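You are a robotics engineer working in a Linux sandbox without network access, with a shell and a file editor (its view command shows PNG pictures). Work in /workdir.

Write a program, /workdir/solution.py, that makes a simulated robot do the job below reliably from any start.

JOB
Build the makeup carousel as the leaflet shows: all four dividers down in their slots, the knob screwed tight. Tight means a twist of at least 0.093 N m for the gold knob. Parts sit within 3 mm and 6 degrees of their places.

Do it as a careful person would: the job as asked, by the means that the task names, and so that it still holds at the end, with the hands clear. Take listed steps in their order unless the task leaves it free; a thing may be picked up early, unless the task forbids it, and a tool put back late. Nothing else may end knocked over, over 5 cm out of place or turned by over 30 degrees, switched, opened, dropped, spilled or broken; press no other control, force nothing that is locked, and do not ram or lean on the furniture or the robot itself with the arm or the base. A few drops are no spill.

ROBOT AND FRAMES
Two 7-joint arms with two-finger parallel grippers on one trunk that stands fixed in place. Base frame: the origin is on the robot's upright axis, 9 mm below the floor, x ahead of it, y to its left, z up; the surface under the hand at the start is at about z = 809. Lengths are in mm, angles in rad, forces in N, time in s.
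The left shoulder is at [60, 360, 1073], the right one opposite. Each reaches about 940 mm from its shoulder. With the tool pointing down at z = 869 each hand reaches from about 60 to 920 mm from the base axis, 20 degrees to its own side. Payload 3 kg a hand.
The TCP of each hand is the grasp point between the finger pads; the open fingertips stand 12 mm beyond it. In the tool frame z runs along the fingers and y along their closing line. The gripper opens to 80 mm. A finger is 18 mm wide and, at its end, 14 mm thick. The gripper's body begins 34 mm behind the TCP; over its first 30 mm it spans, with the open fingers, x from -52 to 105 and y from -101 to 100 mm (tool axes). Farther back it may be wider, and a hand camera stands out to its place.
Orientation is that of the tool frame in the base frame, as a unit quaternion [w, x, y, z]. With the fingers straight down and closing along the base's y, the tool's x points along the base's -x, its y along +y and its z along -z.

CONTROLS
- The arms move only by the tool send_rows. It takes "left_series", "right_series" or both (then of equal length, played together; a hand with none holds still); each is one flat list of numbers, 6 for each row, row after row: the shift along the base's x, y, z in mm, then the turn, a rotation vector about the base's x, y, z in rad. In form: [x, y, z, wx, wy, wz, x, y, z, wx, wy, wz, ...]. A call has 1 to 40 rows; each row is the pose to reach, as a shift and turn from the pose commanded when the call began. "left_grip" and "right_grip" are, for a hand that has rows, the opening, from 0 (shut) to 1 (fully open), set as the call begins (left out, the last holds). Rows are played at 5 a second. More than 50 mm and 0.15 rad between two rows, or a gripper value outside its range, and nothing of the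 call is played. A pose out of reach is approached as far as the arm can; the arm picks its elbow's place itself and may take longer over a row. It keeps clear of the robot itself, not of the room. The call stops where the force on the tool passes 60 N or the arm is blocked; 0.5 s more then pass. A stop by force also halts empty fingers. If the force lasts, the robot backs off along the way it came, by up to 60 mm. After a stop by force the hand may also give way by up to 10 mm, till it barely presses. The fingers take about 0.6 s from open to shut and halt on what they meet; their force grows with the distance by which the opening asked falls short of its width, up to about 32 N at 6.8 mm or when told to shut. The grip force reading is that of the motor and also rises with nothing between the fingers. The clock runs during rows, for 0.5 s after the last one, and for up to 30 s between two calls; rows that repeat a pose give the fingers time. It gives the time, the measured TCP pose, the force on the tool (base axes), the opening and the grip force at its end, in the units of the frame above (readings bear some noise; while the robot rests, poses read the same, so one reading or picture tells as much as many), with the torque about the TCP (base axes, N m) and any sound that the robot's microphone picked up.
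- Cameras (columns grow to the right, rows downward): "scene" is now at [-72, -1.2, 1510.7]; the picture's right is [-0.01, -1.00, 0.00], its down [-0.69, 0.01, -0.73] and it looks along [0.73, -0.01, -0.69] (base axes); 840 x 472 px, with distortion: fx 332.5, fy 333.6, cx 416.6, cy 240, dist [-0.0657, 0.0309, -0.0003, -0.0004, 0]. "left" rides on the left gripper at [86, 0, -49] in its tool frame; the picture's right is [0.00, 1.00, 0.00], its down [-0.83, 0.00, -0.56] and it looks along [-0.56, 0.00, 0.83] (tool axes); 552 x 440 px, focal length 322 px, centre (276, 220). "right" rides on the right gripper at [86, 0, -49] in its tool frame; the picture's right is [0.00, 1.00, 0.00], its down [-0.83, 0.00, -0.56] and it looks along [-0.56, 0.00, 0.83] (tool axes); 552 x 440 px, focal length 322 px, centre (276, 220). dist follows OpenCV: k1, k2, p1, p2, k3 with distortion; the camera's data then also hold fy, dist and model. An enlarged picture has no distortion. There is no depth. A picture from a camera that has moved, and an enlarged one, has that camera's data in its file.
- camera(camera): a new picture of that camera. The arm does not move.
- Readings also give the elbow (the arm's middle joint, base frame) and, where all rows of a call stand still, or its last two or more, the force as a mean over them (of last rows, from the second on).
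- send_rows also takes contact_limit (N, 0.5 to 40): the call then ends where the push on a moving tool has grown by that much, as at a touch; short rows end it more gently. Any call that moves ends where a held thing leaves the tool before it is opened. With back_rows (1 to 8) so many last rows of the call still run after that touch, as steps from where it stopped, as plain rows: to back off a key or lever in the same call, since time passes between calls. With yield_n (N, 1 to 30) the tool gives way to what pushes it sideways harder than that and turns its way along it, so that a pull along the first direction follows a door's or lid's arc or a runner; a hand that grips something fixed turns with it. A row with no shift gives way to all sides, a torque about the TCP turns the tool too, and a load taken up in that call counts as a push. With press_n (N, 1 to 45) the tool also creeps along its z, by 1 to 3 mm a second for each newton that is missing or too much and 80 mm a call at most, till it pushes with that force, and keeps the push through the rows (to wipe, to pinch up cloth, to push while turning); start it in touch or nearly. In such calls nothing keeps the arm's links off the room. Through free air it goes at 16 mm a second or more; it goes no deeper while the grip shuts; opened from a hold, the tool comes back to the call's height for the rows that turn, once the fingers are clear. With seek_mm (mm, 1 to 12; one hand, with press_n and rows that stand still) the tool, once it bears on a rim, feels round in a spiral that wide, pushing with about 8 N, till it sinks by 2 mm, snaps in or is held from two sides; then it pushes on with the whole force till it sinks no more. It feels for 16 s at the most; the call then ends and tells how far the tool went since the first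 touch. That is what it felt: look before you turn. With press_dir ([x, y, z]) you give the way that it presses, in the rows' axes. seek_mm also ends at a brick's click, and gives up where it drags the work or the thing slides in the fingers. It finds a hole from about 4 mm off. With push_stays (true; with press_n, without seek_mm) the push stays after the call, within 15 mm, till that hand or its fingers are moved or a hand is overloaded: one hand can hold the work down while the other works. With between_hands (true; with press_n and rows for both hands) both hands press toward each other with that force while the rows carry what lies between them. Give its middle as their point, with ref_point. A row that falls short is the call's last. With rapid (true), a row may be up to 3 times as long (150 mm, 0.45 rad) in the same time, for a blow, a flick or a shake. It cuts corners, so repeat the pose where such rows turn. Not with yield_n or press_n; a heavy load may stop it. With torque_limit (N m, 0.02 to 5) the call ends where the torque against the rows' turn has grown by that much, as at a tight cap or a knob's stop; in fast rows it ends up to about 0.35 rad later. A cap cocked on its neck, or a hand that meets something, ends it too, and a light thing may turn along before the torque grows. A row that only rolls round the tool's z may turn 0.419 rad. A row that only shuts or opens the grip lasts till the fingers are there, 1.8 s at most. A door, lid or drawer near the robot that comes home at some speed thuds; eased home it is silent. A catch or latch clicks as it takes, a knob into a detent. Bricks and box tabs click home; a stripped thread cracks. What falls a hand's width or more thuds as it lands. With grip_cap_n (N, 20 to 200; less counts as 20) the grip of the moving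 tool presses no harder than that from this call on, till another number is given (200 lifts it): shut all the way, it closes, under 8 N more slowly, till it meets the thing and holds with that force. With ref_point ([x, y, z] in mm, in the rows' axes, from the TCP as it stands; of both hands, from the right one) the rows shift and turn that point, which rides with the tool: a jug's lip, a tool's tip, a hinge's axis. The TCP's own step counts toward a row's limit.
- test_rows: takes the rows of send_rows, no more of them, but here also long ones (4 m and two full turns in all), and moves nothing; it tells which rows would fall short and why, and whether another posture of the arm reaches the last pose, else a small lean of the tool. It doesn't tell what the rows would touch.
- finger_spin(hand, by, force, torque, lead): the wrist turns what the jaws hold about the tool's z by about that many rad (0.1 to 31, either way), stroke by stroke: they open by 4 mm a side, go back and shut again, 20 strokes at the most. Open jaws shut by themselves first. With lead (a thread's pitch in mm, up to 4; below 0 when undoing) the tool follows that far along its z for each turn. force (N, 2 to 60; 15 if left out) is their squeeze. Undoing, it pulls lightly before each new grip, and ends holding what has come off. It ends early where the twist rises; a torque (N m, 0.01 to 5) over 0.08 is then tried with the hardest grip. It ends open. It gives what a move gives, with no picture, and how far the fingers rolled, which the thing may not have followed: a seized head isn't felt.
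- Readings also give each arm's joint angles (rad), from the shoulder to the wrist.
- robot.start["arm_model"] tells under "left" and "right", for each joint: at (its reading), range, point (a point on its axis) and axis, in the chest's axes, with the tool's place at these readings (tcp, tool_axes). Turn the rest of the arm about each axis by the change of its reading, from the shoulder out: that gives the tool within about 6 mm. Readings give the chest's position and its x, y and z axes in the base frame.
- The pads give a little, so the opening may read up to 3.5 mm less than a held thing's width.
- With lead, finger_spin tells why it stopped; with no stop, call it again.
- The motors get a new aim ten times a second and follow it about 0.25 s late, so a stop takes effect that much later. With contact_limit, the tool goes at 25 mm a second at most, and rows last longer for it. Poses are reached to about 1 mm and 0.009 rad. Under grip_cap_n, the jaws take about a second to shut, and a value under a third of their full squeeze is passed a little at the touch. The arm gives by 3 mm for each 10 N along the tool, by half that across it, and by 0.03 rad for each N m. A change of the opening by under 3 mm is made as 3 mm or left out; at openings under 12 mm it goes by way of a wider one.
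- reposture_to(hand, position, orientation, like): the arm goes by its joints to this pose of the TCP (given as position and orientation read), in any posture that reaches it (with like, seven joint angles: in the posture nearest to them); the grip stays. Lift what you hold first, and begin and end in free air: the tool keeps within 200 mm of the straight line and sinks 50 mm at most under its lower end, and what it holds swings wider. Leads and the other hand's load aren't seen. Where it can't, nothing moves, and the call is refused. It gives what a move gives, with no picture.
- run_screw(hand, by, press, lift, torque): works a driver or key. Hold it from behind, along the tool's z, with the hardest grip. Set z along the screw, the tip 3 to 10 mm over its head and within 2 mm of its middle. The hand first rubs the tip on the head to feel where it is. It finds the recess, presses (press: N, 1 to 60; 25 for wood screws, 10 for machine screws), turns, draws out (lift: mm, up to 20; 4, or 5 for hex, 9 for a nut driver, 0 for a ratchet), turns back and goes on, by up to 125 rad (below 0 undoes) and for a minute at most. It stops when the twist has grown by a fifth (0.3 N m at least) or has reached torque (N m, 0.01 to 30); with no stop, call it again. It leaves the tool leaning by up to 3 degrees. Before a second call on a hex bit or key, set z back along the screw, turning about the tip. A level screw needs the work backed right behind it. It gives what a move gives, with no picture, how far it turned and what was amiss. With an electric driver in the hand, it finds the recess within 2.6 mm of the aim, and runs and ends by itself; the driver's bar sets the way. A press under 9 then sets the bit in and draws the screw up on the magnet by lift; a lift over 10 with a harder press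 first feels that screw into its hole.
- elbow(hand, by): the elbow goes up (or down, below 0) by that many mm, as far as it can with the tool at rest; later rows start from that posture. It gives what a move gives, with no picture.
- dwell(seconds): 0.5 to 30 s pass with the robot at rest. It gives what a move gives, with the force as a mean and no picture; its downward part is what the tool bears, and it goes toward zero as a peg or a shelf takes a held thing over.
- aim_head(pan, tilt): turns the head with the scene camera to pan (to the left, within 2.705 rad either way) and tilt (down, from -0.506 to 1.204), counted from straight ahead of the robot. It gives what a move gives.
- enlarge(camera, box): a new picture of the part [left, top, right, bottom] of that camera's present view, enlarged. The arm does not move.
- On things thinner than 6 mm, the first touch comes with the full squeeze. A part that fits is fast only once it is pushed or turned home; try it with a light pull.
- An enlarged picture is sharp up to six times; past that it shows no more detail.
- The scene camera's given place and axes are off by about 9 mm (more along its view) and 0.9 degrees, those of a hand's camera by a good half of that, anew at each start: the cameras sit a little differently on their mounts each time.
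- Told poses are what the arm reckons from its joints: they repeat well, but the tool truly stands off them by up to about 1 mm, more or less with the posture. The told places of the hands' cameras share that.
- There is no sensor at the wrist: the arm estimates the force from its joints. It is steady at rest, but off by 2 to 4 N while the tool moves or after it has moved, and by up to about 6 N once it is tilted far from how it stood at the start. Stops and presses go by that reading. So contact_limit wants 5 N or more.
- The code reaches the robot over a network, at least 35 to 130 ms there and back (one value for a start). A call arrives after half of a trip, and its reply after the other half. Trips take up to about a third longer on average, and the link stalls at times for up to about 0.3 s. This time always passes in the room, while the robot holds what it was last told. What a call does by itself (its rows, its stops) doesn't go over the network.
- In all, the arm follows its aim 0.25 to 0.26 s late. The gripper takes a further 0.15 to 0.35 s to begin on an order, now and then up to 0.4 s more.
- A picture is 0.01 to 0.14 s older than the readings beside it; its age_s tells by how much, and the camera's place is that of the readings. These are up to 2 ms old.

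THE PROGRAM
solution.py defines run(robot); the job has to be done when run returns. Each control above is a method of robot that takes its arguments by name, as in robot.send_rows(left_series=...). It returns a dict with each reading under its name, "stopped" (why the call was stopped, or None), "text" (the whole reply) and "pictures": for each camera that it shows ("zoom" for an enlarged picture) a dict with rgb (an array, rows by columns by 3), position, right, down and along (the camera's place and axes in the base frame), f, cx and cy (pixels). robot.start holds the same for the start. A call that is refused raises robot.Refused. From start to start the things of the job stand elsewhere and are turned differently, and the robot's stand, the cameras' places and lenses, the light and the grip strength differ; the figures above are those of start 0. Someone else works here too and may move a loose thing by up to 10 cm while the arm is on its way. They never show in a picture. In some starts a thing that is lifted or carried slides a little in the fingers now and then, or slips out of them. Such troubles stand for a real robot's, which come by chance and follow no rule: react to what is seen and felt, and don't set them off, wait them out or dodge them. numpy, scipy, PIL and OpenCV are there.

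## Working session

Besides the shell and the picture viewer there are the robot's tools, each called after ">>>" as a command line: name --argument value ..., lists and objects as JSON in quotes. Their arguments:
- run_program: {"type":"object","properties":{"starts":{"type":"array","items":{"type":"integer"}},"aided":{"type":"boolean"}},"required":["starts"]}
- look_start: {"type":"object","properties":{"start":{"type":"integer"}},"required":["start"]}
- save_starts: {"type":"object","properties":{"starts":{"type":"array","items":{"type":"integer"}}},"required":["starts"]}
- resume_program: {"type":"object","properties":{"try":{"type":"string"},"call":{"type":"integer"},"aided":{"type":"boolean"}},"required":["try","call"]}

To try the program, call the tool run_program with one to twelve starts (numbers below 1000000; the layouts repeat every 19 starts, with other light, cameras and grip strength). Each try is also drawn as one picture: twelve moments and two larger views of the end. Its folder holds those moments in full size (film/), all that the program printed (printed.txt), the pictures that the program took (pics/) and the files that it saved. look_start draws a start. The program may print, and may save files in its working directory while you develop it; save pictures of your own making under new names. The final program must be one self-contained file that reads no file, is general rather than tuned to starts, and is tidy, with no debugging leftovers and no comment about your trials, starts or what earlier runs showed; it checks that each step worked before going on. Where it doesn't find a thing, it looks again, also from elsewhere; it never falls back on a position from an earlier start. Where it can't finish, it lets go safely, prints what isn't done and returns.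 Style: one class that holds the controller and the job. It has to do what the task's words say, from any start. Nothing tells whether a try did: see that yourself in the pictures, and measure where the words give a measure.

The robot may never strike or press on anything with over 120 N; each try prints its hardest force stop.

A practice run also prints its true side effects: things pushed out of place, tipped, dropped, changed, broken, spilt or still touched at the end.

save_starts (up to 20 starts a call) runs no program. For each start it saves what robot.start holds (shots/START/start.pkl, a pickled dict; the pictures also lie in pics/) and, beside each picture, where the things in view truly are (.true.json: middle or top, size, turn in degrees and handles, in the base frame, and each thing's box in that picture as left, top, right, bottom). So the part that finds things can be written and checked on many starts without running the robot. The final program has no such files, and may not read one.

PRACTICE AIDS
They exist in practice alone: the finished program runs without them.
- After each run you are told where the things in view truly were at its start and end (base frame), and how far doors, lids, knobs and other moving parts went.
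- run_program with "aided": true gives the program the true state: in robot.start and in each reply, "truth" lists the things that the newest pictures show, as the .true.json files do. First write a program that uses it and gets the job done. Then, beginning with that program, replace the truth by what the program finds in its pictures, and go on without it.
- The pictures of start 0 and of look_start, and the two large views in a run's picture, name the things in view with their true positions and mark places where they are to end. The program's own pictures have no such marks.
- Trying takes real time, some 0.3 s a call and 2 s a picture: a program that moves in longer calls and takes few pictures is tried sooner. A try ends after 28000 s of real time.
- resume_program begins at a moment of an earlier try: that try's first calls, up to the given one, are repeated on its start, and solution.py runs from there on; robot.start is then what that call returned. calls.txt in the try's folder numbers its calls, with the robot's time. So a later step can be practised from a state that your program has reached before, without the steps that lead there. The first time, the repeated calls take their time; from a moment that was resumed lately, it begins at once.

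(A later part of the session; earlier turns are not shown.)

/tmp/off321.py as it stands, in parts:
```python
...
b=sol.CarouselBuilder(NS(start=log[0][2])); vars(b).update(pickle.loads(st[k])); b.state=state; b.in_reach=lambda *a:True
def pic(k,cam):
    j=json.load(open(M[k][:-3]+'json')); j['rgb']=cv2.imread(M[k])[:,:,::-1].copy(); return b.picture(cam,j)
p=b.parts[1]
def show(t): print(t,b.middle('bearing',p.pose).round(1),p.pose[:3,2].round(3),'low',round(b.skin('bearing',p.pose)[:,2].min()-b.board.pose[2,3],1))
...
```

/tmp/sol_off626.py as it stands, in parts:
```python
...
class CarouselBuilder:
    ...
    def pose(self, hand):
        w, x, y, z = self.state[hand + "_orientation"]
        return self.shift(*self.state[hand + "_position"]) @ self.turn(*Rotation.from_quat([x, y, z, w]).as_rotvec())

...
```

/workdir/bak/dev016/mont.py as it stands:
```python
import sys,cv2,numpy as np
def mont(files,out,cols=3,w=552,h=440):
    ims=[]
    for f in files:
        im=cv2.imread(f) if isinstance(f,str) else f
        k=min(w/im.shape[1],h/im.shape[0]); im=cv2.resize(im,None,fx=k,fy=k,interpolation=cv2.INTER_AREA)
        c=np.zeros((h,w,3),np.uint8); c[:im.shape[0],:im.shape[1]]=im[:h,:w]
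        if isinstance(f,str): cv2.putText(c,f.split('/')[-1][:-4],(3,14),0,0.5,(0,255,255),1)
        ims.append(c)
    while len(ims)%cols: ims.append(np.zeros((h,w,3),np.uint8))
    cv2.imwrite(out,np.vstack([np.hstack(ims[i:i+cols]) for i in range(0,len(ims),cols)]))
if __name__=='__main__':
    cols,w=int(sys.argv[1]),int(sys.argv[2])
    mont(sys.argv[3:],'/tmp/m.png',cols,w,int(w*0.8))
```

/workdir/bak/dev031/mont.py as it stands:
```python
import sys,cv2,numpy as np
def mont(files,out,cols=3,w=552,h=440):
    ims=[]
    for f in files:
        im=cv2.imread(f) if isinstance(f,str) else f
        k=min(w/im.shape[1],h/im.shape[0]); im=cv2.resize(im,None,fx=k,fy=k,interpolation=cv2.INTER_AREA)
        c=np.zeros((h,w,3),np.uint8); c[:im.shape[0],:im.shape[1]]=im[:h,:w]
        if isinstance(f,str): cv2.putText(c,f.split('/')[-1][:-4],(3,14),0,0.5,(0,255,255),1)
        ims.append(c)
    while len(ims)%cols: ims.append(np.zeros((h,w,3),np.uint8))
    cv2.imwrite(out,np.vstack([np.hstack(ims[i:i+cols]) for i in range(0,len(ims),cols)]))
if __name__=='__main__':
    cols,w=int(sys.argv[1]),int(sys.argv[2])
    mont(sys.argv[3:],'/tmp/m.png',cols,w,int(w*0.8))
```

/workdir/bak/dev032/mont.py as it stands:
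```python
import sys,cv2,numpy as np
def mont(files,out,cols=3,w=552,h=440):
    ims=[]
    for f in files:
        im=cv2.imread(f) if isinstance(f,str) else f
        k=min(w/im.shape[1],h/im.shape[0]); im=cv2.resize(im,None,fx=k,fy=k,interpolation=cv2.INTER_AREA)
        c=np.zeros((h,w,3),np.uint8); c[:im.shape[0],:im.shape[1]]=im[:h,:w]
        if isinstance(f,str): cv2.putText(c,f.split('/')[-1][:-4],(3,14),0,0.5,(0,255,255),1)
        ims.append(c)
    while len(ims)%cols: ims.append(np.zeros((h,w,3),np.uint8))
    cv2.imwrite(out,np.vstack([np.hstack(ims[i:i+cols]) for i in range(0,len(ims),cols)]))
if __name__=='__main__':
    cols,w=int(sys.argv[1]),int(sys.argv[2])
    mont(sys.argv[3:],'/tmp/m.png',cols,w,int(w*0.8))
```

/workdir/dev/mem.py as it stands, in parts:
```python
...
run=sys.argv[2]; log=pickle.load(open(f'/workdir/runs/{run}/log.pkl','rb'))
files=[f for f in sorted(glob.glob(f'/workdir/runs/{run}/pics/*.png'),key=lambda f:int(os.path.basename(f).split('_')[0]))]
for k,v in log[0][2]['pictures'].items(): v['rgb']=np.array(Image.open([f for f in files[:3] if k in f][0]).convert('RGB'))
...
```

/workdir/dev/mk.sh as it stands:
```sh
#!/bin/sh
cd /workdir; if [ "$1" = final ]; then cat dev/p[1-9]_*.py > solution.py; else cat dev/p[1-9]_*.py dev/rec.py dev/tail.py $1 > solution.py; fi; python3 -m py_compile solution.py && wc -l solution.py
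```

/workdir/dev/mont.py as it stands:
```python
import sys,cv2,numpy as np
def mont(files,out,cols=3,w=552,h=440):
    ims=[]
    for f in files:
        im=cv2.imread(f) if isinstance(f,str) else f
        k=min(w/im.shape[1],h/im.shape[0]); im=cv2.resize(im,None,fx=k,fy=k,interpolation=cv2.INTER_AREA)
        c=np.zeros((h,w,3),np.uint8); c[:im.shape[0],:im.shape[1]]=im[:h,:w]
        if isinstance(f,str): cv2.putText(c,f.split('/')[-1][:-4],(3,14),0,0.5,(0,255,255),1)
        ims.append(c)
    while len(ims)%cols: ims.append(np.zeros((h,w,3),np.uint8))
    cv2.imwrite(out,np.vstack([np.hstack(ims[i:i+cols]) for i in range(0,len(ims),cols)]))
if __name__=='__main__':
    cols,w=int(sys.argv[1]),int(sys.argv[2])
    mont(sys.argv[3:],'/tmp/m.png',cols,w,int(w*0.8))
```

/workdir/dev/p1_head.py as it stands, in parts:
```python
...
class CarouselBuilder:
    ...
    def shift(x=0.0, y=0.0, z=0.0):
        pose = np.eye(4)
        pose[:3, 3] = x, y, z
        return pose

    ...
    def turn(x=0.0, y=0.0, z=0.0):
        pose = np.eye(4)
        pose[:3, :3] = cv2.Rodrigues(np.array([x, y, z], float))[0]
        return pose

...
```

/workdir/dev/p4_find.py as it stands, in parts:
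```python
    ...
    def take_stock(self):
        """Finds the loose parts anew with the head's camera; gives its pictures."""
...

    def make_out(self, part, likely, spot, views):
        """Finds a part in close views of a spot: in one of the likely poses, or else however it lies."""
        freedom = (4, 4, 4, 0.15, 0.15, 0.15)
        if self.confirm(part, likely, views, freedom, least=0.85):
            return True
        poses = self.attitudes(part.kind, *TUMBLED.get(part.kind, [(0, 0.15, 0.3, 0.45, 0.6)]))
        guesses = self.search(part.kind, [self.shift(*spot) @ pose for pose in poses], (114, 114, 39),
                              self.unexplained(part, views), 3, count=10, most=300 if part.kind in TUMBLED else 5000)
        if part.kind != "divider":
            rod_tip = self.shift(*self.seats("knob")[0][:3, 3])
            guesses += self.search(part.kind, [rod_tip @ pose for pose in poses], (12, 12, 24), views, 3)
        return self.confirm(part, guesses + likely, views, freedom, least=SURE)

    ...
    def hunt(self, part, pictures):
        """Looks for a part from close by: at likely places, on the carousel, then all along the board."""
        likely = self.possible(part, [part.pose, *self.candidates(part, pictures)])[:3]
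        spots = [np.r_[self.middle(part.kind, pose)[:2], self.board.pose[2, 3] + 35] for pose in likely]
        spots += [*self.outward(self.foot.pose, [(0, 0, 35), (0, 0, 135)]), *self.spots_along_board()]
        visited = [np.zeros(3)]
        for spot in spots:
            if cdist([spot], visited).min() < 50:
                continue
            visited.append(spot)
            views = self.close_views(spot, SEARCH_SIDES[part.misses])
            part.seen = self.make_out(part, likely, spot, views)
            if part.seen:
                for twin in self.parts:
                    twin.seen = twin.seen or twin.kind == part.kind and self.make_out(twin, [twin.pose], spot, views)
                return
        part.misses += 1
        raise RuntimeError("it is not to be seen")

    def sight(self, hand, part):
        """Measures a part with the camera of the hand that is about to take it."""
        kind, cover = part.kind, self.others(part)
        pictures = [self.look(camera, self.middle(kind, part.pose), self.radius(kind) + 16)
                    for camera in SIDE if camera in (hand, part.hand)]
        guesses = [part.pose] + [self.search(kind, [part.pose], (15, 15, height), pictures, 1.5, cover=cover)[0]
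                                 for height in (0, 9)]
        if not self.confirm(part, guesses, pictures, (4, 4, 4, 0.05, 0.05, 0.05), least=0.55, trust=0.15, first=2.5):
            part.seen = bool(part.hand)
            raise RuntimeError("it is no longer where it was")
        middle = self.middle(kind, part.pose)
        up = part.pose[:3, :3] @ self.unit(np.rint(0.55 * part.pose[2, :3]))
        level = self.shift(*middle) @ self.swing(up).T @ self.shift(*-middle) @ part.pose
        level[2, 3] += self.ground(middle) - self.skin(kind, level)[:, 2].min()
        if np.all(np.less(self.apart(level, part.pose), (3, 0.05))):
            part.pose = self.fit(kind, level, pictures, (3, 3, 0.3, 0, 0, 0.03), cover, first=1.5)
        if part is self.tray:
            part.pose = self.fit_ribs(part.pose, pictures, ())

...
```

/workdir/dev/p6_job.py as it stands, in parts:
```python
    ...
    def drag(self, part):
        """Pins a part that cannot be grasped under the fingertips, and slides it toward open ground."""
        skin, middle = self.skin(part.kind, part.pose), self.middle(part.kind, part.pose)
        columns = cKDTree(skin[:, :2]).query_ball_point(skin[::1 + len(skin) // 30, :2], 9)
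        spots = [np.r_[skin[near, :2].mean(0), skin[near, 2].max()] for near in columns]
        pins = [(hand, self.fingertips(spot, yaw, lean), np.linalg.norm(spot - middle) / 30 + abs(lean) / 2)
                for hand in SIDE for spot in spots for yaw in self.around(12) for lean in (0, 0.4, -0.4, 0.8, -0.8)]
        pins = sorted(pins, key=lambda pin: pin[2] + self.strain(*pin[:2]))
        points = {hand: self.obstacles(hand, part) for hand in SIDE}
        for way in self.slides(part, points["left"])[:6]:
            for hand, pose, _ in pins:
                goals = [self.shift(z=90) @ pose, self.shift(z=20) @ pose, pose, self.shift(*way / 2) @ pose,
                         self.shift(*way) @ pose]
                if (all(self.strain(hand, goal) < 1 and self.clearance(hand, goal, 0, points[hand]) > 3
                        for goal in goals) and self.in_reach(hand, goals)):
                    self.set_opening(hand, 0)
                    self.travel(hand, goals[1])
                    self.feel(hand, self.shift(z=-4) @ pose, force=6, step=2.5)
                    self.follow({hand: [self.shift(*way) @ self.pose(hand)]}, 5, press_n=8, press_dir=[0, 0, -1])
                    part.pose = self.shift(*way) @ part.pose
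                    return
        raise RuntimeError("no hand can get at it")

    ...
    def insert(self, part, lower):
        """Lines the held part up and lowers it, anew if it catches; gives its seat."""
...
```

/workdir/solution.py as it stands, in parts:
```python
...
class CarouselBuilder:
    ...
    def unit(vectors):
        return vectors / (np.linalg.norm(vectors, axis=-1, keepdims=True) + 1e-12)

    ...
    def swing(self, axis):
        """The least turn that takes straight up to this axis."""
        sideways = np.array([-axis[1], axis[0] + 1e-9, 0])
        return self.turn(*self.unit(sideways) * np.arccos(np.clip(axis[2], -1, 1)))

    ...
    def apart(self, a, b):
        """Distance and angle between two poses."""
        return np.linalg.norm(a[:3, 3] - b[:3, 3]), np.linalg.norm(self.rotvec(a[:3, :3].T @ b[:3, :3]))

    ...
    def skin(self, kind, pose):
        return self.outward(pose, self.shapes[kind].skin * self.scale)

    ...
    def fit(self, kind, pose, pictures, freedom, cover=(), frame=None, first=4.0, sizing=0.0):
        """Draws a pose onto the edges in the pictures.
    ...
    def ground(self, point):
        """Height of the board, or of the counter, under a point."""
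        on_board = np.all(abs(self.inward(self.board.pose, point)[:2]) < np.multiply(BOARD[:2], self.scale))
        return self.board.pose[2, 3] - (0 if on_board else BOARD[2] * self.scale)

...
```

```bash
cd /workdir && cat > /tmp/t.py <<'E'
import sys; sys.path.insert(0,'/tmp')
from off321 import *
base=p.pose.copy(); p.seen=False; p.pose=b.shift(0,30,60)@base
it=iter((58,59,60)); b.look=lambda *a:pic(next(it),'scene'); P=b.take_stock(); show('stock %s'%p.seen)
b.close_views=lambda *a:[pic(63,'right'),pic(65,'right'),pic(67,'scene')]
b.hunt(p,P); show('hunt'); b.look=lambda *a:pic(73,'right'); b.sight('right',p); show(' sight')
rng=np.random.default_rng(0)
for dz in(-3,-2.5,-2,-1.5,-1,0,1,2):
    p.pose=b.shift(*rng.normal(0,.4,2),dz)@base@b.turn(*rng.normal(0,.02,2)); b.sight('right',p); show('dz %s'%dz)
E
python3 /tmp/t.py; grep -n -A9 "def best_fit" dev/p2_see.py
```

```text
stock True [ 532.2 -273.1  807. ] [ 0.006 -0.003  1.   ] low -0.1
hunt [ 532.6 -273.5  805.1] [-0.014 -0.     1.   ] low -2.2
 sight [ 533.3 -273.6  807. ] [0. 0. 1.] low -0.1
dz -3 [ 533.3 -273.3  803.6] [ 0.018 -0.023  1.   ] low -4.1
dz -2.5 [ 533.3 -273.3  803.6] [ 0.031 -0.032  0.999] low -4.3
dz -2 [ 533.2 -273.4  804. ] [ 0.007 -0.002  1.   ] low -3.2
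dz -1.5 [ 532.3 -273.8  806.9] [-0. -0.  1.] low -0.1
dz -1 [ 533.3 -273.4  803.9] [ 0.035 -0.021  0.999] low -4.0
dz 0 [ 533.4 -273.5  807. ] [-0.  0.  1.] low -0.0
dz 1 [ 533.3 -273.4  804. ] [0.02  0.006 1.   ] low -3.5
dz 2 [ 533.4 -273.5  807. ] [-0.  0.  1.] low -0.1
235:    def best_fit(self, kind, guesses, pictures, freedom, cover=(), trust=0.0, **how):
236-        """The score and pose of the guess that fits best; the first has a lead, larger by trust over distant ones."""
237-        poses = [self.fit(kind, guess, pictures, freedom, cover, **how) for guess in guesses]
238-        fits = [(self.score(kind, pose, pictures, cover), pose) for pose in poses]
239-
240-        def merit(fit):
241-            distance, angle = self.apart(fit[1], guesses[0])
242-            return fit[0] + 0.03 * (fit is fits[0]) - trust * min((distance + 30 * angle) / 18, 1)
243-
244-        return max(fits, key=merit, default=(0.0, None))
```

```bash
cd /workdir && mkdir -p bak/dev044 && cp dev/p[1-6]_*.py bak/dev044/ && python3 - <<'E'
def sub(f,a,b):
    s=open(f).read(); assert s.count(a)==1,(f,a,s.count(a)); open(f,'w').write(s.replace(a,b))
sub('dev/p4_find.py','''        middle = self.middle(kind, part.pose)
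        up = part.pose[:3, :3] @ self.unit(np.rint(0.55 * part.pose[2, :3]))
        level = self.shift(*middle) @ self.swing(up).T @ self.shift(*-middle) @ part.pose
        level[2, 3] += self.ground(middle) - self.skin(kind, level)[:, 2].min()
        if np.all(np.less(self.apart(level, part.pose), (3, 0.05))):
            part.pose = self.fit(kind, level, pictures, (3, 3, 0.3, 0, 0, 0.03), cover, first=1.5)
''','''        if self.lay_level(part):
            part.pose = self.fit(kind, part.pose, pictures, (3, 3, 0.3, 0, 0, 0.03), cover, first=1.5)
''')
sub('dev/p4_find.py','''    def make_out(self, part, likely, spot, views):
''','''    def lay_level(self, part):
        """Takes a part that seems about level on the ground, or sunk into it, to lie on it; tells whether it does."""
        middle = self.middle(part.kind, part.pose)
        up = part.pose[:3, :3] @ self.unit(np.rint(0.55 * part.pose[2, :3]))
        level = self.shift(*middle) @ self.swing(up).T @ self.shift(*-middle) @ part.pose
        sunk = self.ground(middle) - self.skin(part.kind, level)[:, 2].min()
        lies = sunk > -3 and self.apart(level, part.pose)[1] < (0.1 if sunk > 1 else 0.05)
        if lies:
            part.pose = self.shift(z=sunk) @ level
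        return lies

    def make_out(self, part, likely, spot, views):
''')
sub('dev/p4_find.py','''            if part.seen:
                for twin in self.parts:
''','''            if part.seen:
                self.lay_level(part)
                for twin in self.parts:
''')
sub('dev/p6_job.py','''                    part.pose = self.shift(*way) @ part.pose
''','''                    part.pose, part.seen = self.shift(*way) @ part.pose, False
''')
E
sh dev/mk.sh final && cp solution.py bak/final046.py && awk 'length>120' solution.py; python3 /tmp/t.py /workdir/solution.py; grep -c "pickle\|truth\|Probe\|dev only" solution.py
```

```text
1779 solution.py
stock True [ 532.2 -273.1  807. ] [ 0.006 -0.003  1.   ] low -0.1
hunt [ 532.6 -273.5  807. ] [0. 0. 1.] low 0.0
 sight [ 533.4 -273.5  807. ] [-0. -0.  1.] low -0.0
dz -3 [ 533.4 -273.5  807. ] [-0. -0.  1.] low -0.0
dz -2.5 [ 533.5 -273.4  807. ] [-0. -0.  1.] low -0.0
dz -2 [ 533.4 -273.5  807. ] [-0. -0.  1.] low -0.1
dz -1.5 [ 532.3 -273.8  806.9] [-0. -0.  1.] low -0.1
dz -1 [ 533.4 -273.5  807. ] [-0. -0.  1.] low -0.1
dz 0 [ 533.4 -273.5  807. ] [-0.  0.  1.] low -0.0
dz 1 [ 533.4 -273.5  807. ] [-0.  0.  1.] low -0.0
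dz 2 [ 533.4 -273.5  807. ] [-0.  0.  1.] low -0.1
0
```

```bash
cd /workdir && cmp solution.py bak/final046.py && echo in-place
```

```text
in-place
```

>>> run_program --starts '[400,402,403,406,408,410,413,415,416,417]'

```text
start 400: the program ran to its end; ended at 1685 s after 638 calls; force stops 0; side effects: none; picture: runs/046_start400/film.png
truly, at the start (base frame, mm): carousel foot middle [726.0, 11.0, 894.0], turned -87.0 degrees; steel bearing middle [650.0, -140.0, 817.0], turned 120.0 degrees; large carousel tray middle [710.0, 187.0, 837.0], turned -75.0 degrees; gold spacer middle [614.0, -206.0, 832.0], turned -118.0 degrees; small carousel tray middle [765.0, -169.0, 826.0], turned -87.0 degrees; pink lipstick plate middle [763.0, -340.0, 821.0], turned -92.0 degrees; pink divider middle [637.0, 340.0, 835.0], turned -87.0 degrees; pink divider middle [682.0, 343.0, 835.0], turned -87.0 degrees; pink divider middle [728.0, 345.0, 835.0], turned -87.0 degrees; pink divider middle [774.0, 348.0, 835.0], turned -87.0 degrees; gold knob middle [643.0, -273.0, 828.0], turned -163.0 degrees; spare toothbrush head middle [861.0, 319.0, 843.0], turned -87.0 degrees; spare toothbrush head middle [863.0, 289.0, 843.0], turned -87.0 degrees; tweezers middle [867.0, 395.0, 808.0], turned -7.0 degrees; pacifier middle [861.0, 504.0, 828.0], turned -87.0 degrees; eyelash curler middle [933.0, 382.0, 808.0], turned 11.0 degrees
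truly, at the end (base frame, mm): carousel foot middle [727.0, 11.0, 894.0], turned -90.0 degrees; large carousel tray middle [728.0, 10.0, 859.0], turned 120.0 degrees; gold spacer middle [727.0, 10.0, 902.0], turned -163.0 degrees; small carousel tray middle [728.0, 11.0, 934.0], turned -92.0 degrees; pink lipstick plate middle [728.0, 10.0, 955.0], turned -87.0 degrees; pink divider middle [763.0, 31.0, 861.0], turned -150.0 degrees; pink divider middle [749.0, -27.0, 861.0], turned 120.0 degrees; pink divider middle [690.0, -11.0, 861.0], turned 30.0 degrees; pink divider middle [707.0, 48.0, 861.0], turned -60.0 degrees; gold knob middle [727.0, 11.0, 980.0], turned -2.0 degrees
truly, parts that move: dabber dish slides from 0 (shut) to 4 (open) mm: -0 at the start, -0 to -0 on the way, -0 at the end; nail care drawer slides from 0 (shut) to 425 (open) mm: 0 at the start, 0 to 0 on the way, 0 at the end; makeup drawer slides from 0 (shut) to 425 (open) mm: 0 at the start, 0 to 0 on the way, 0 at the end
spacer: it slipped out of the fingers
The carousel is built and its knob is tight.

start 402: the program ran to its end; ended at 1030 s after 445 calls; force stops 0; side effects: none; picture: runs/046_start402/film.png
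truly, at the start (base frame, mm): carousel foot middle [589.0, 3.0, 881.0], turned 152.0 degrees; steel bearing middle [533.0, -139.0, 803.0], turned -144.0 degrees; large carousel tray middle [559.0, 203.0, 823.0], turned -179.0 degrees; gold spacer middle [569.0, -218.0, 818.0], turned 78.0 degrees; small carousel tray middle [648.0, -158.0, 812.0], turned -86.0 degrees; pink lipstick plate middle [654.0, -380.0, 806.0], turned -175.0 degrees; pink divider middle [512.0, 356.0, 821.0], turned -86.0 degrees; pink divider middle [559.0, 359.0, 821.0], turned -86.0 degrees; pink divider middle [605.0, 362.0, 821.0], turned -86.0 degrees; pink divider middle [651.0, 365.0, 821.0], turned -86.0 degrees; gold knob middle [558.0, -335.0, 814.0], turned -49.0 degrees; carousel work board middle [592.0, 22.0, 801.0], turned -86.0 degrees; dabber dish middle [795.0, -233.0, 881.0], slid to -0.0 (shut 0.0, open 4.0); spare toothbrush head middle [743.0, 319.0, 829.0], turned -86.0 degrees; polish remover dabber middle [795.0, -233.0, 832.0], turned -86.0 degrees; spare toothbrush head middle [741.0, 349.0, 829.0], turned -86.0 degrees
truly, at the end (base frame, mm): carousel foot middle [592.0, 3.0, 881.0], turned 142.0 degrees; large carousel tray middle [592.0, 2.0, 845.0], turned -27.0 degrees; gold spacer middle [592.0, 2.0, 889.0], turned 84.0 degrees; small carousel tray middle [592.0, 2.0, 922.0], turned -94.0 degrees; pink lipstick plate middle [592.0, 2.0, 943.0], turned 177.0 degrees; pink divider middle [572.0, -36.0, 847.0], turned 63.0 degrees; pink divider middle [631.0, -18.0, 847.0], turned 153.0 degrees; pink divider middle [612.0, 41.0, 847.0], turned -117.0 degrees; pink divider middle [554.0, 22.0, 847.0], turned -27.0 degrees; gold knob middle [592.0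, 3.0, 968.0], turned 72.0 degrees
truly, parts that move: dabber dish slides from 0 (shut) to 4 (open) mm: -0 at the start, -0 to -0 on the way, -0 at the end; nail care drawer slides from 0 (shut) to 425 (open) mm: 31.2 at the start, 31.2 to 31.2 on the way, 31.2 at the end; makeup drawer slides from 0 (shut) to 425 (open) mm: 0 at the start, 0 to 0 on the way, 0 at the end
The carousel is built and its knob is tight.

start 403: the program ran to its end; ended at 1094 s after 471 calls; force stops 0; side effects: none; picture: runs/046_start403/film.png
truly, at the start (base frame, mm): carousel foot middle [628.0, -63.0, 882.0], turned -95.0 degrees; steel bearing middle [513.0, -161.0, 805.0], turned 36.0 degrees; large carousel tray middle [637.0, 114.0, 824.0], turned -83.0 degrees; gold spacer middle [522.0, -460.0, 820.0], turned -144.0 degrees; small carousel tray middle [640.0, -248.0, 814.0], turned -95.0 degrees; pink lipstick plate middle [641.0, -434.0, 808.0], turned -113.0 degrees; pink divider middle [587.0, 278.0, 822.0], turned -95.0 degrees; pink divider middle [633.0, 274.0, 822.0], turned -95.0 degrees; pink divider middle [678.0, 270.0, 822.0], turned -95.0 degrees; pink divider middle [724.0, 266.0, 822.0], turned -95.0 degrees; gold knob middle [521.0, -40.0, 816.0], turned 11.0 degrees; dabber dish middle [765.0, -354.0, 883.0], slid to -0.0 (shut 0.0, open 4.0); spare toothbrush head middle [805.0, 200.0, 831.0], turned -95.0 degrees; spare toothbrush head middle [807.0, 230.0, 831.0], turned -95.0 degrees; carousel work board middle [613.0, -62.0, 802.0], turned -95.0 degrees; polish remover dabber middle [765.0, -354.0, 834.0], turned -95.0 degrees
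truly, at the end (base frame, mm): carousel foot middle [627.0, -62.0, 882.0], turned -103.0 degrees; large carousel tray middle [627.0, -62.0, 846.0], turned 62.0 degrees; gold spacer middle [627.0, -62.0, 890.0], turned -101.0 degrees; small carousel tray middle [627.0, -62.0, 922.0], turned -102.0 degrees; pink lipstick plate middle [627.0, -62.0, 944.0], turned -115.0 degrees; pink divider middle [607.0, -101.0, 848.0], turned 62.0 degrees; pink divider middle [666.0, -83.0, 848.0], turned 152.0 degrees; pink divider middle [648.0, -23.0, 848.0], turned -118.0 degrees; pink divider middle [589.0, -42.0, 848.0], turned -29.0 degrees; gold knob middle [627.0, -62.0, 968.0], turned 6.0 degrees; dabber dish middle [765.0, -354.0, 883.0], slid to -0.0 (shut 0.0, open 4.0)
truly, parts that move: dabber dish slides from 0 (shut) to 4 (open) mm: -0 at the start, -0 to -0 on the way, -0 at the end; nail care drawer slides from 0 (shut) to 425 (open) mm: 0 at the start, 0 to 0 on the way, 0 at the end; makeup drawer slides from 0 (shut) to 425 (open) mm: 0 at the start, 0 to 0 on the way, 0 at the end
knob: the other hand cannot take it as it is held
The carousel is built and its knob is tight.

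start 406: the program ran to its end; ended at 1074 s after 461 calls; force stops 0; side effects: none; picture: runs/046_start406/film.png
truly, at the start (base frame, mm): carousel foot middle [735.0, -119.0, 885.0], turned -107.0 degrees; steel bearing middle [643.0, -263.0, 809.0], turned -157.0 degrees; large carousel tray middle [697.0, 84.0, 828.0], turned 10.0 degrees; gold spacer middle [700.0, -552.0, 816.0], turned -90.0 degrees; small carousel tray middle [742.0, -294.0, 818.0], turned -93.0 degrees; pink lipstick plate middle [698.0, -455.0, 812.0], turned -11.0 degrees; pink divider middle [670.0, 224.0, 826.0], turned -93.0 degrees; pink divider middle [716.0, 222.0, 826.0], turned -93.0 degrees; pink divider middle [761.0, 219.0, 826.0], turned -93.0 degrees; pink divider middle [807.0, 217.0, 826.0], turned -93.0 degrees; gold knob middle [611.0, -191.0, 819.0], turned -106.0 degrees; carousel work board middle [709.0, -111.0, 806.0], turned -93.0 degrees; spare toothbrush head middle [902.0, 157.0, 835.0], turned -93.0 degrees; spare toothbrush head middle [900.0, 127.0, 835.0], turned -93.0 degrees; carousel leaflet middle [938.0, -145.0, 927.0], turned -93.0 degrees; dabber dish middle [880.0, -428.0, 887.0], slid to -0.0 (shut 0.0, open 4.0)
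truly, at the end (base frame, mm): carousel foot middle [736.0, -119.0, 885.0], turned -108.0 degrees; large carousel tray middle [736.0, -120.0, 850.0], turned 77.0 degrees; gold spacer middle [736.0, -120.0, 893.0], turned -51.0 degrees; small carousel tray middle [736.0, -120.0, 925.0], turned -93.0 degrees; pink lipstick plate middle [736.0, -120.0, 946.0], turned -6.0 degrees; pink divider middle [727.0, -161.0, 852.0], turned 77.0 degrees; pink divider middle [776.0, -128.0, 852.0], turned 167.0 degrees; pink divider middle [746.0, -78.0, 852.0], turned -103.0 degrees; pink divider middle [695.0, -111.0, 852.0], turned -13.0 degrees; gold knob middle [736.0, -119.0, 970.0], turned -15.0 degrees
truly, parts that move: dabber dish slides from 0 (shut) to 4 (open) mm: -0 at the start, -0 to -0 on the way, -0 at the end; nail care drawer slides from 0 (shut) to 425 (open) mm: 58.6 at the start, 58.6 to 58.6 on the way, 58.6 at the end; makeup drawer slides from 0 (shut) to 425 (open) mm: 0 at the start, 0 to 0 on the way, 0 at the end
small tray: it is no longer where it was
The carousel is built and its knob is tight.

start 408: the program ran to its end; ended at 1183 s after 497 calls; force stops 0; side effects: none; picture: runs/046_start408/film.png
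truly, at the start (base frame, mm): carousel foot middle [473.0, 40.0, 893.0], turned 167.0 degrees; steel bearing middle [438.0, -349.0, 816.0], turned -148.0 degrees; large carousel tray middle [502.0, 232.0, 835.0], turned -108.0 degrees; gold spacer middle [469.0, -223.0, 831.0], turned -53.0 degrees; small carousel tray middle [572.0, -157.0, 825.0], turned -91.0 degrees; pink lipstick plate middle [592.0, -357.0, 819.0], turned -171.0 degrees; pink divider middle [482.0, 358.0, 833.0], turned -91.0 degrees; pink divider middle [528.0, 357.0, 833.0], turned -91.0 degrees; pink divider middle [573.0, 356.0, 833.0], turned -91.0 degrees; pink divider middle [619.0, 355.0, 833.0], turned -91.0 degrees; gold knob middle [579.0, -81.0, 827.0], turned -2.0 degrees; carousel work board middle [533.0, 24.0, 814.0], turned -91.0 degrees; spare toothbrush head middle [708.0, 314.0, 842.0], turned -91.0 degrees; spare toothbrush head middle [707.0, 284.0, 842.0], turned -91.0 degrees; tweezers middle [718.0, 389.0, 807.0], turned -11.0 degrees; pacifier middle [720.0, 499.0, 827.0], turned -91.0 degrees
truly, at the end (base frame, mm): carousel foot middle [476.0, 39.0, 893.0], turned 161.0 degrees; large carousel tray middle [476.0, 38.0, 857.0], turned 37.0 degrees; gold spacer middle [476.0, 39.0, 900.0], turned -39.0 degrees; small carousel tray middle [476.0, 38.0, 932.0], turned -88.0 degrees; pink lipstick plate middle [476.0, 38.0, 953.0], turned -173.0 degrees; pink divider middle [442.0, 13.0, 859.0], turned 36.0 degrees; pink divider middle [501.0, 3.0, 859.0], turned 126.0 degrees; pink divider middle [451.0, 71.0, 859.0], turned -53.0 degrees; pink divider middle [509.0, 62.0, 859.0], turned -143.0 degrees; gold knob middle [476.0, 39.0, 978.0], turned -78.0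 degrees; dabber dish middle [711.0, -271.0, 894.0], slid to -0.0 (shut 0.0, open 4.0); gel pot lid middle [710.0, -381.0, 831.0], turned -91.0 degrees; spare toothbrush head middle [708.0, 314.0, 842.0], turned -91.0 degrees; polish remover dabber middle [711.0, -271.0, 845.0], turned -91.0 degrees; spare toothbrush head middle [707.0, 284.0, 842.0], turned -91.0 degrees; first false fingernail middle [709.0, -449.0, 824.0], turned -91.0 degrees
truly, parts that move: dabber dish slides from 0 (shut) to 4 (open) mm: -0 at the start, -0 to -0 on the way, -0 at the end; makeup mirror head turns from 0 (shut) to 40 (open) degrees: 0 at the start, 0 to 0 on the way, 0 at the end; nail care drawer slides from 0 (shut) to 425 (open) mm: 0 at the start, 0 to 0 on the way, 0 at the end; makeup drawer slides from 0 (shut) to 425 (open) mm: 38.2 at the start, 38.2 to 38.2 on the way, 38.2 at the end
large tray: it is no longer where it was
spacer: it slipped out of the fingers
The carousel is built and its knob is tight.

start 410: the program ran to its end; ended at 1055 s after 445 calls; force stops 0; side effects: none; picture: runs/046_start410/film.png
truly, at the start (base frame, mm): carousel foot middle [620.0, -117.0, 886.0], turned 109.0 degrees; steel bearing middle [583.0, -276.0, 810.0], turned -163.0 degrees; large carousel tray middle [657.0, 80.0, 829.0], turned -117.0 degrees; gold spacer middle [732.0, -186.0, 824.0], turned -156.0 degrees; small carousel tray middle [704.0, -299.0, 819.0], turned -92.0 degrees; pink lipstick plate middle [700.0, -440.0, 813.0], turned -92.0 degrees; pink divider middle [618.0, 214.0, 827.0], turned -92.0 degrees; pink divider middle [664.0, 213.0, 827.0], turned -92.0 degrees; pink divider middle [709.0, 212.0, 827.0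], turned -92.0 degrees; pink divider middle [754.0, 210.0, 827.0], turned -92.0 degrees; gold knob middle [612.0, -509.0, 820.0], turned 175.0 degrees; dabber dish middle [834.0, -408.0, 888.0], slid to -0.0 (shut 0.0, open 4.0); carousel work board middle [666.0, -118.0, 807.0], turned -92.0 degrees; spare toothbrush head middle [840.0, 177.0, 836.0], turned -92.0 degrees; spare toothbrush head middle [839.0, 147.0, 836.0], turned -92.0 degrees; polish remover dabber middle [834.0, -408.0, 839.0], turned -92.0 degrees
truly, at the end (base frame, mm): carousel foot middle [620.0, -117.0, 886.0], turned 109.0 degrees; large carousel tray middle [621.0, -117.0, 851.0], turned 101.0 degrees; gold spacer middle [620.0, -117.0, 893.0], turned -142.0 degrees; small carousel tray middle [621.0, -117.0, 925.0], turned -94.0 degrees; pink lipstick plate middle [621.0, -117.0, 946.0], turned -94.0 degrees; pink divider middle [661.0, -109.0, 853.0], turned -169.0 degrees; pink divider middle [628.0, -159.0, 853.0], turned 101.0 degrees; pink divider middle [579.0, -126.0, 853.0], turned 11.0 degrees; pink divider middle [613.0, -77.0, 853.0], turned -79.0 degrees; gold knob middle [620.0, -117.0, 970.0], turned 98.0 degrees
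truly, parts that move: dabber dish slides from 0 (shut) to 4 (open) mm: -0 at the start, -0 to -0 on the way, -0 at the end; nail care drawer slides from 0 (shut) to 425 (open) mm: 0 at the start, 0 to 0 on the way, 0 at the end; makeup drawer slides from 0 (shut) to 425 (open) mm: 0 at the start, 0 to 0 on the way, 0 at the end
The carousel is built and its knob is tight.

start 413: the program ran to its end; ended at 1101 s after 443 calls; force stops 0; side effects: none; picture: runs/046_start413/film.png
truly, at the start (base frame, mm): carousel foot middle [662.0, 33.0, 887.0], turned 96.0 degrees; steel bearing middle [651.0, -92.0, 809.0], turned -86.0 degrees; large carousel tray middle [685.0, 207.0, 829.0], turned -74.0 degrees; gold spacer middle [633.0, -173.0, 824.0], turned 80.0 degrees; small carousel tray middle [741.0, -192.0, 819.0], turned 16.0 degrees; pink lipstick plate middle [775.0, -338.0, 813.0], turned -74.0 degrees; pink divider middle [609.0, 360.0, 827.0], turned -86.0 degrees; pink divider middle [655.0, 363.0, 827.0], turned -86.0 degrees; pink divider middle [700.0, 366.0, 827.0], turned -86.0 degrees; pink divider middle [746.0, 370.0, 827.0], turned -86.0 degrees; gold knob middle [645.0, -334.0, 820.0], turned -137.0 degrees; carousel work board middle [690.0, 30.0, 807.0], turned -86.0 degrees; spare toothbrush head middle [840.0, 293.0, 835.0], turned -86.0 degrees; spare toothbrush head middle [838.0, 323.0, 835.0], turned -86.0 degrees
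truly, at the end (base frame, mm): carousel foot middle [664.0, 33.0, 887.0], turned 95.0 degrees; large carousel tray middle [663.0, 32.0, 851.0], turned 75.0 degrees; gold spacer middle [663.0, 32.0, 894.0], turned 104.0 degrees; small carousel tray middle [664.0, 32.0, 927.0], turned 17.0 degrees; pink lipstick plate middle [664.0, 32.0, 948.0], turned -73.0 degrees; pink divider middle [653.0, -8.0, 853.0], turned 75.0 degrees; pink divider middle [705.0, 21.0, 853.0], turned 165.0 degrees; pink divider middle [675.0, 75.0, 853.0], turned -105.0 degrees; pink divider middle [621.0, 43.0, 853.0], turned -15.0 degrees; gold knob middle [664.0, 33.0, 972.0], turned -123.0 degrees
truly, parts that move: dabber dish slides from 0 (shut) to 4 (open) mm: -0 at the start, -0 to -0 on the way, -0 at the end; nail care drawer slides from 0 (shut) to 425 (open) mm: 0 at the start, 0 to 0 on the way, 0 at the end; makeup drawer slides from 0 (shut) to 425 (open) mm: 0 at the start, 0 to 0 on the way, 0 at the end
The carousel is built and its knob is tight.

start 415: the program ran to its end; ended at 1106 s after 477 calls; force stops 0; side effects: none; picture: runs/046_start415/film.png
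truly, at the start (base frame, mm): carousel foot middle [724.0, 69.0, 894.0], turned -87.0 degrees; steel bearing middle [724.0, -55.0, 817.0], turned 172.0 degrees; large carousel tray middle [665.0, 252.0, 837.0], turned -124.0 degrees; gold spacer middle [692.0, -279.0, 832.0], turned 82.0 degrees; small carousel tray middle [718.0, -181.0, 826.0], turned 99.0 degrees; pink lipstick plate middle [803.0, -339.0, 820.0], turned 109.0 degrees; pink divider middle [637.0, 401.0, 835.0], turned -87.0 degrees; pink divider middle [683.0, 403.0, 835.0], turned -87.0 degrees; pink divider middle [729.0, 405.0, 835.0], turned -87.0 degrees; pink divider middle [775.0, 407.0, 835.0], turned -87.0 degrees; gold knob middle [627.0, -230.0, 828.0], turned -109.0 degrees; dabber dish middle [898.0, -208.0, 895.0], slid to -0.0 (shut 0.0, open 4.0); polish remover dabber middle [898.0, -208.0, 846.0], turned -87.0 degrees; spare toothbrush head middle [862.0, 376.0, 843.0], turned -87.0 degrees; spare toothbrush head middle [863.0, 346.0, 843.0], turned -87.0 degrees; carousel work board middle [709.0, 69.0, 815.0], turned -87.0 degrees
truly, at the end (base frame, mm): carousel foot middle [724.0, 69.0, 894.0], turned -88.0 degrees; large carousel tray middle [724.0, 70.0, 859.0], turned 84.0 degrees; gold spacer middle [724.0, 70.0, 902.0], turned -50.0 degrees; small carousel tray middle [724.0, 70.0, 934.0], turned 101.0 degrees; pink lipstick plate middle [724.0, 70.0, 955.0], turned 138.0 degrees; pink divider middle [720.0, 29.0, 860.0], turned 84.0 degrees; pink divider middle [767.0, 65.0, 860.0], turned 174.0 degrees; pink divider middle [729.0, 112.0, 860.0], turned -96.0 degrees; pink divider middle [683.0, 74.0, 860.0], turned -6.0 degrees; gold knob middle [724.0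, 69.0, 980.0], turned 56.0 degrees
truly, parts that move: dabber dish slides from 0 (shut) to 4 (open) mm: -0 at the start, -0 to -0 on the way, -0 at the end; nail care drawer slides from 0 (shut) to 425 (open) mm: 49.5 at the start, 49.5 to 49.5 on the way, 49.5 at the end; makeup drawer slides from 0 (shut) to 425 (open) mm: 0 at the start, 0 to 0 on the way, 0 at the end
spacer: something is in the fingers' way
knob: the right hand cannot fit it as it is held
The carousel is built and its knob is tight.

start 416: the program ran to its end; ended at 999 s after 441 calls; force stops 0; side effects: none; picture: runs/046_start416/film.png
truly, at the start (base frame, mm): carousel foot middle [605.0, -130.0, 884.0], turned 72.0 degrees; steel bearing middle [533.0, -274.0, 806.0], turned -75.0 degrees; large carousel tray middle [579.0, 55.0, 826.0], turned -18.0 degrees; gold spacer middle [501.0, -336.0, 821.0], turned -93.0 degrees; small carousel tray middle [641.0, -307.0, 815.0], turned -93.0 degrees; pink lipstick plate middle [604.0, -538.0, 809.0], turned 29.0 degrees; pink divider middle [564.0, 214.0, 824.0], turned -93.0 degrees; pink divider middle [610.0, 212.0, 824.0], turned -93.0 degrees; pink divider middle [656.0, 210.0, 824.0], turned -93.0 degrees; pink divider middle [702.0, 208.0, 824.0], turned -93.0 degrees; gold knob middle [542.0, -396.0, 817.0], turned 177.0 degrees; dabber dish middle [769.0, -416.0, 884.0], slid to -0.0 (shut 0.0, open 4.0); polish remover dabber middle [769.0, -416.0, 836.0], turned -93.0 degrees; carousel leaflet middle [824.0, -134.0, 922.0], turned -93.0 degrees; carousel work board middle [606.0, -123.0, 804.0], turned -93.0 degrees; spare toothbrush head middle [786.0, 169.0, 832.0], turned -93.0 degrees
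truly, at the end (base frame, mm): carousel foot middle [605.0, -131.0, 884.0], turned 72.0 degrees; large carousel tray middle [605.0, -131.0, 848.0], turned 159.0 degrees; gold spacer middle [605.0, -131.0, 891.0], turned -74.0 degrees; small carousel tray middle [605.0, -131.0, 924.0], turned -93.0 degrees; pink lipstick plate middle [605.0, -131.0, 945.0], turned 30.0 degrees; pink divider middle [589.0, -172.0, 850.0], turned 69.0 degrees; pink divider middle [645.0, -146.0, 850.0], turned 159.0 degrees; pink divider middle [620.0, -91.0, 850.0], turned -111.0 degrees; pink divider middle [564.0, -116.0, 850.0], turned -21.0 degrees; gold knob middle [605.0, -131.0, 969.0], turned 173.0 degrees; dabber dish middle [769.0, -416.0, 884.0], slid to -0.0 (shut 0.0, open 4.0)
truly, parts that move: dabber dish slides from 0 (shut) to 4 (open) mm: -0 at the start, -0 to -0 on the way, -0 at the end; nail care drawer slides from 0 (shut) to 425 (open) mm: 0 at the start, 0 to 0 on the way, 0 at the end; face powder lid turns from 0 (shut) to 120 (open) degrees: -0 at the start, -0 to -0 on the way, -0 at the end; makeup drawer slides from 0 (shut) to 425 (open) mm: 60.5 at the start, 60.5 to 60.5 on the way, 60.5 at the end
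The carousel is built and its knob is tight.

start 417: the program ran to its end; ended at 1022 s after 444 calls; force stops 0; side effects: none; picture: runs/046_start417/film.png
truly, at the start (base frame, mm): carousel foot middle [619.0, -109.0, 884.0], turned -87.0 degrees; steel bearing middle [563.0, -235.0, 806.0], turned -87.0 degrees; large carousel tray middle [602.0, 70.0, 825.0], turned -75.0 degrees; gold spacer middle [522.0, -310.0, 821.0], turned 42.0 degrees; small carousel tray middle [660.0, -292.0, 815.0], turned -87.0 degrees; pink lipstick plate middle [651.0, -433.0, 809.0], turned 91.0 degrees; pink divider middle [526.0, 226.0, 824.0], turned -87.0 degrees; pink divider middle [572.0, 229.0, 824.0], turned -87.0 degrees; pink divider middle [619.0, 232.0, 824.0], turned -87.0 degrees; pink divider middle [666.0, 235.0, 824.0], turned -87.0 degrees; gold knob middle [561.0, -499.0, 817.0], turned 110.0 degrees; spare toothbrush head middle [752.0, 199.0, 831.0], turned -87.0 degrees; spare toothbrush head middle [754.0, 169.0, 831.0], turned -87.0 degrees; tweezers middle [758.0, 275.0, 796.0], turned -7.0 degrees; pacifier middle [751.0, 384.0, 816.0], turned -87.0 degrees; eyelash curler middle [824.0, 263.0, 796.0], turned 11.0 degrees
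truly, at the end (base frame, mm): carousel foot middle [618.0, -108.0, 884.0], turned -90.0 degrees; large carousel tray middle [619.0, -109.0, 848.0], turned 100.0 degrees; gold spacer middle [619.0, -108.0, 892.0], turned 69.0 degrees; small carousel tray middle [619.0, -108.0, 925.0], turned -88.0 degrees; pink lipstick plate middle [619.0, -108.0, 946.0], turned 89.0 degrees; pink divider middle [663.0, -101.0, 850.0], turned -170.0 degrees; pink divider middle [626.0, -152.0, 850.0], turned 100.0 degrees; pink divider middle [575.0, -116.0, 850.0], turned 10.0 degrees; pink divider middle [612.0, -67.0, 850.0], turned -80.0 degrees; gold knob middle [618.0, -108.0, 971.0], turned -3.0 degrees
truly, parts that move: dabber dish slides from 0 (shut) to 4 (open) mm: -0 at the start, -0 to -0 on the way, -0 at the end; nail care drawer slides from 0 (shut) to 425 (open) mm: 0 at the start, 0 to 0 on the way, 0 at the end; makeup drawer slides from 0 (shut) to 425 (open) mm: 0 at the start, 0 to 0 on the way, 0 at the end
The carousel is built and its knob is tight.
```

```bash
cd /workdir && python3 - <<'E'
import sys,cv2,glob
sys.path.insert(0,'dev')
from mont import mont
out=[]
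for d in sorted(glob.glob('runs/046_start*')):
    P=sorted(glob.glob(d+'/pics/*.png'),key=lambda p:int(p.split('/')[-1].split('_')[0]))
    for p in P[::-1]:
        im=cv2.imread(p)
        if im.shape[1]/im.shape[0]>1.6: break
    h,w=im.shape[:2]; im=im[:,w//2-h//2:w//2+h//2].copy(); cv2.putText(im,d[-3:],(5,30),0,1,(0,0,255),2); out.append(im)
mont(out,'/tmp/m.png',5,260,260)
E
cmp solution.py runs/046_start417/solution.py && echo final-in-place
```

```text
final-in-place
```

View /tmp/m.png

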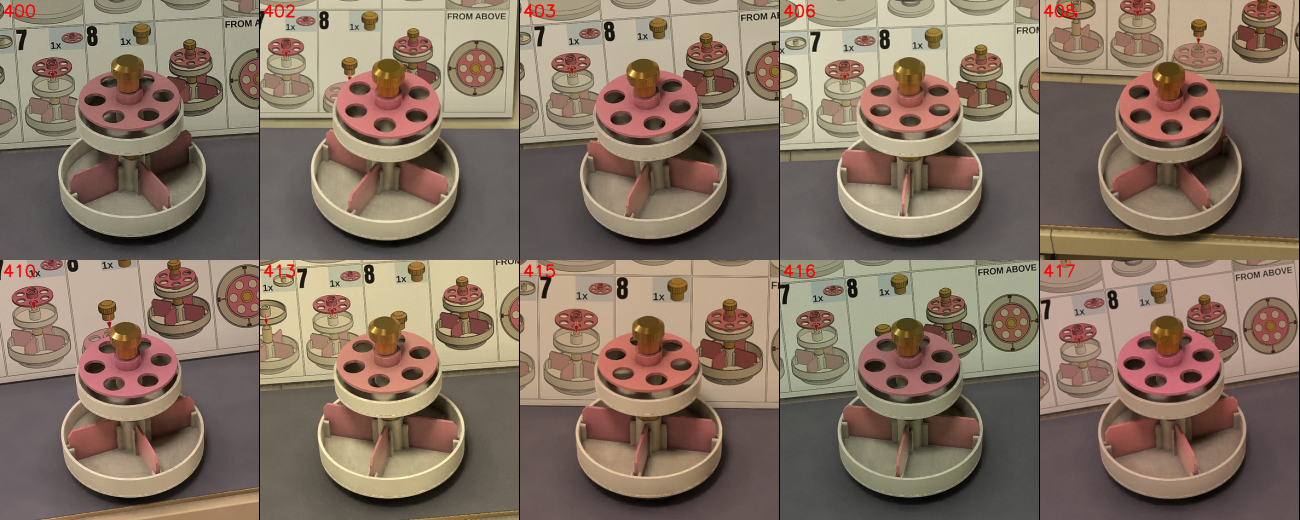

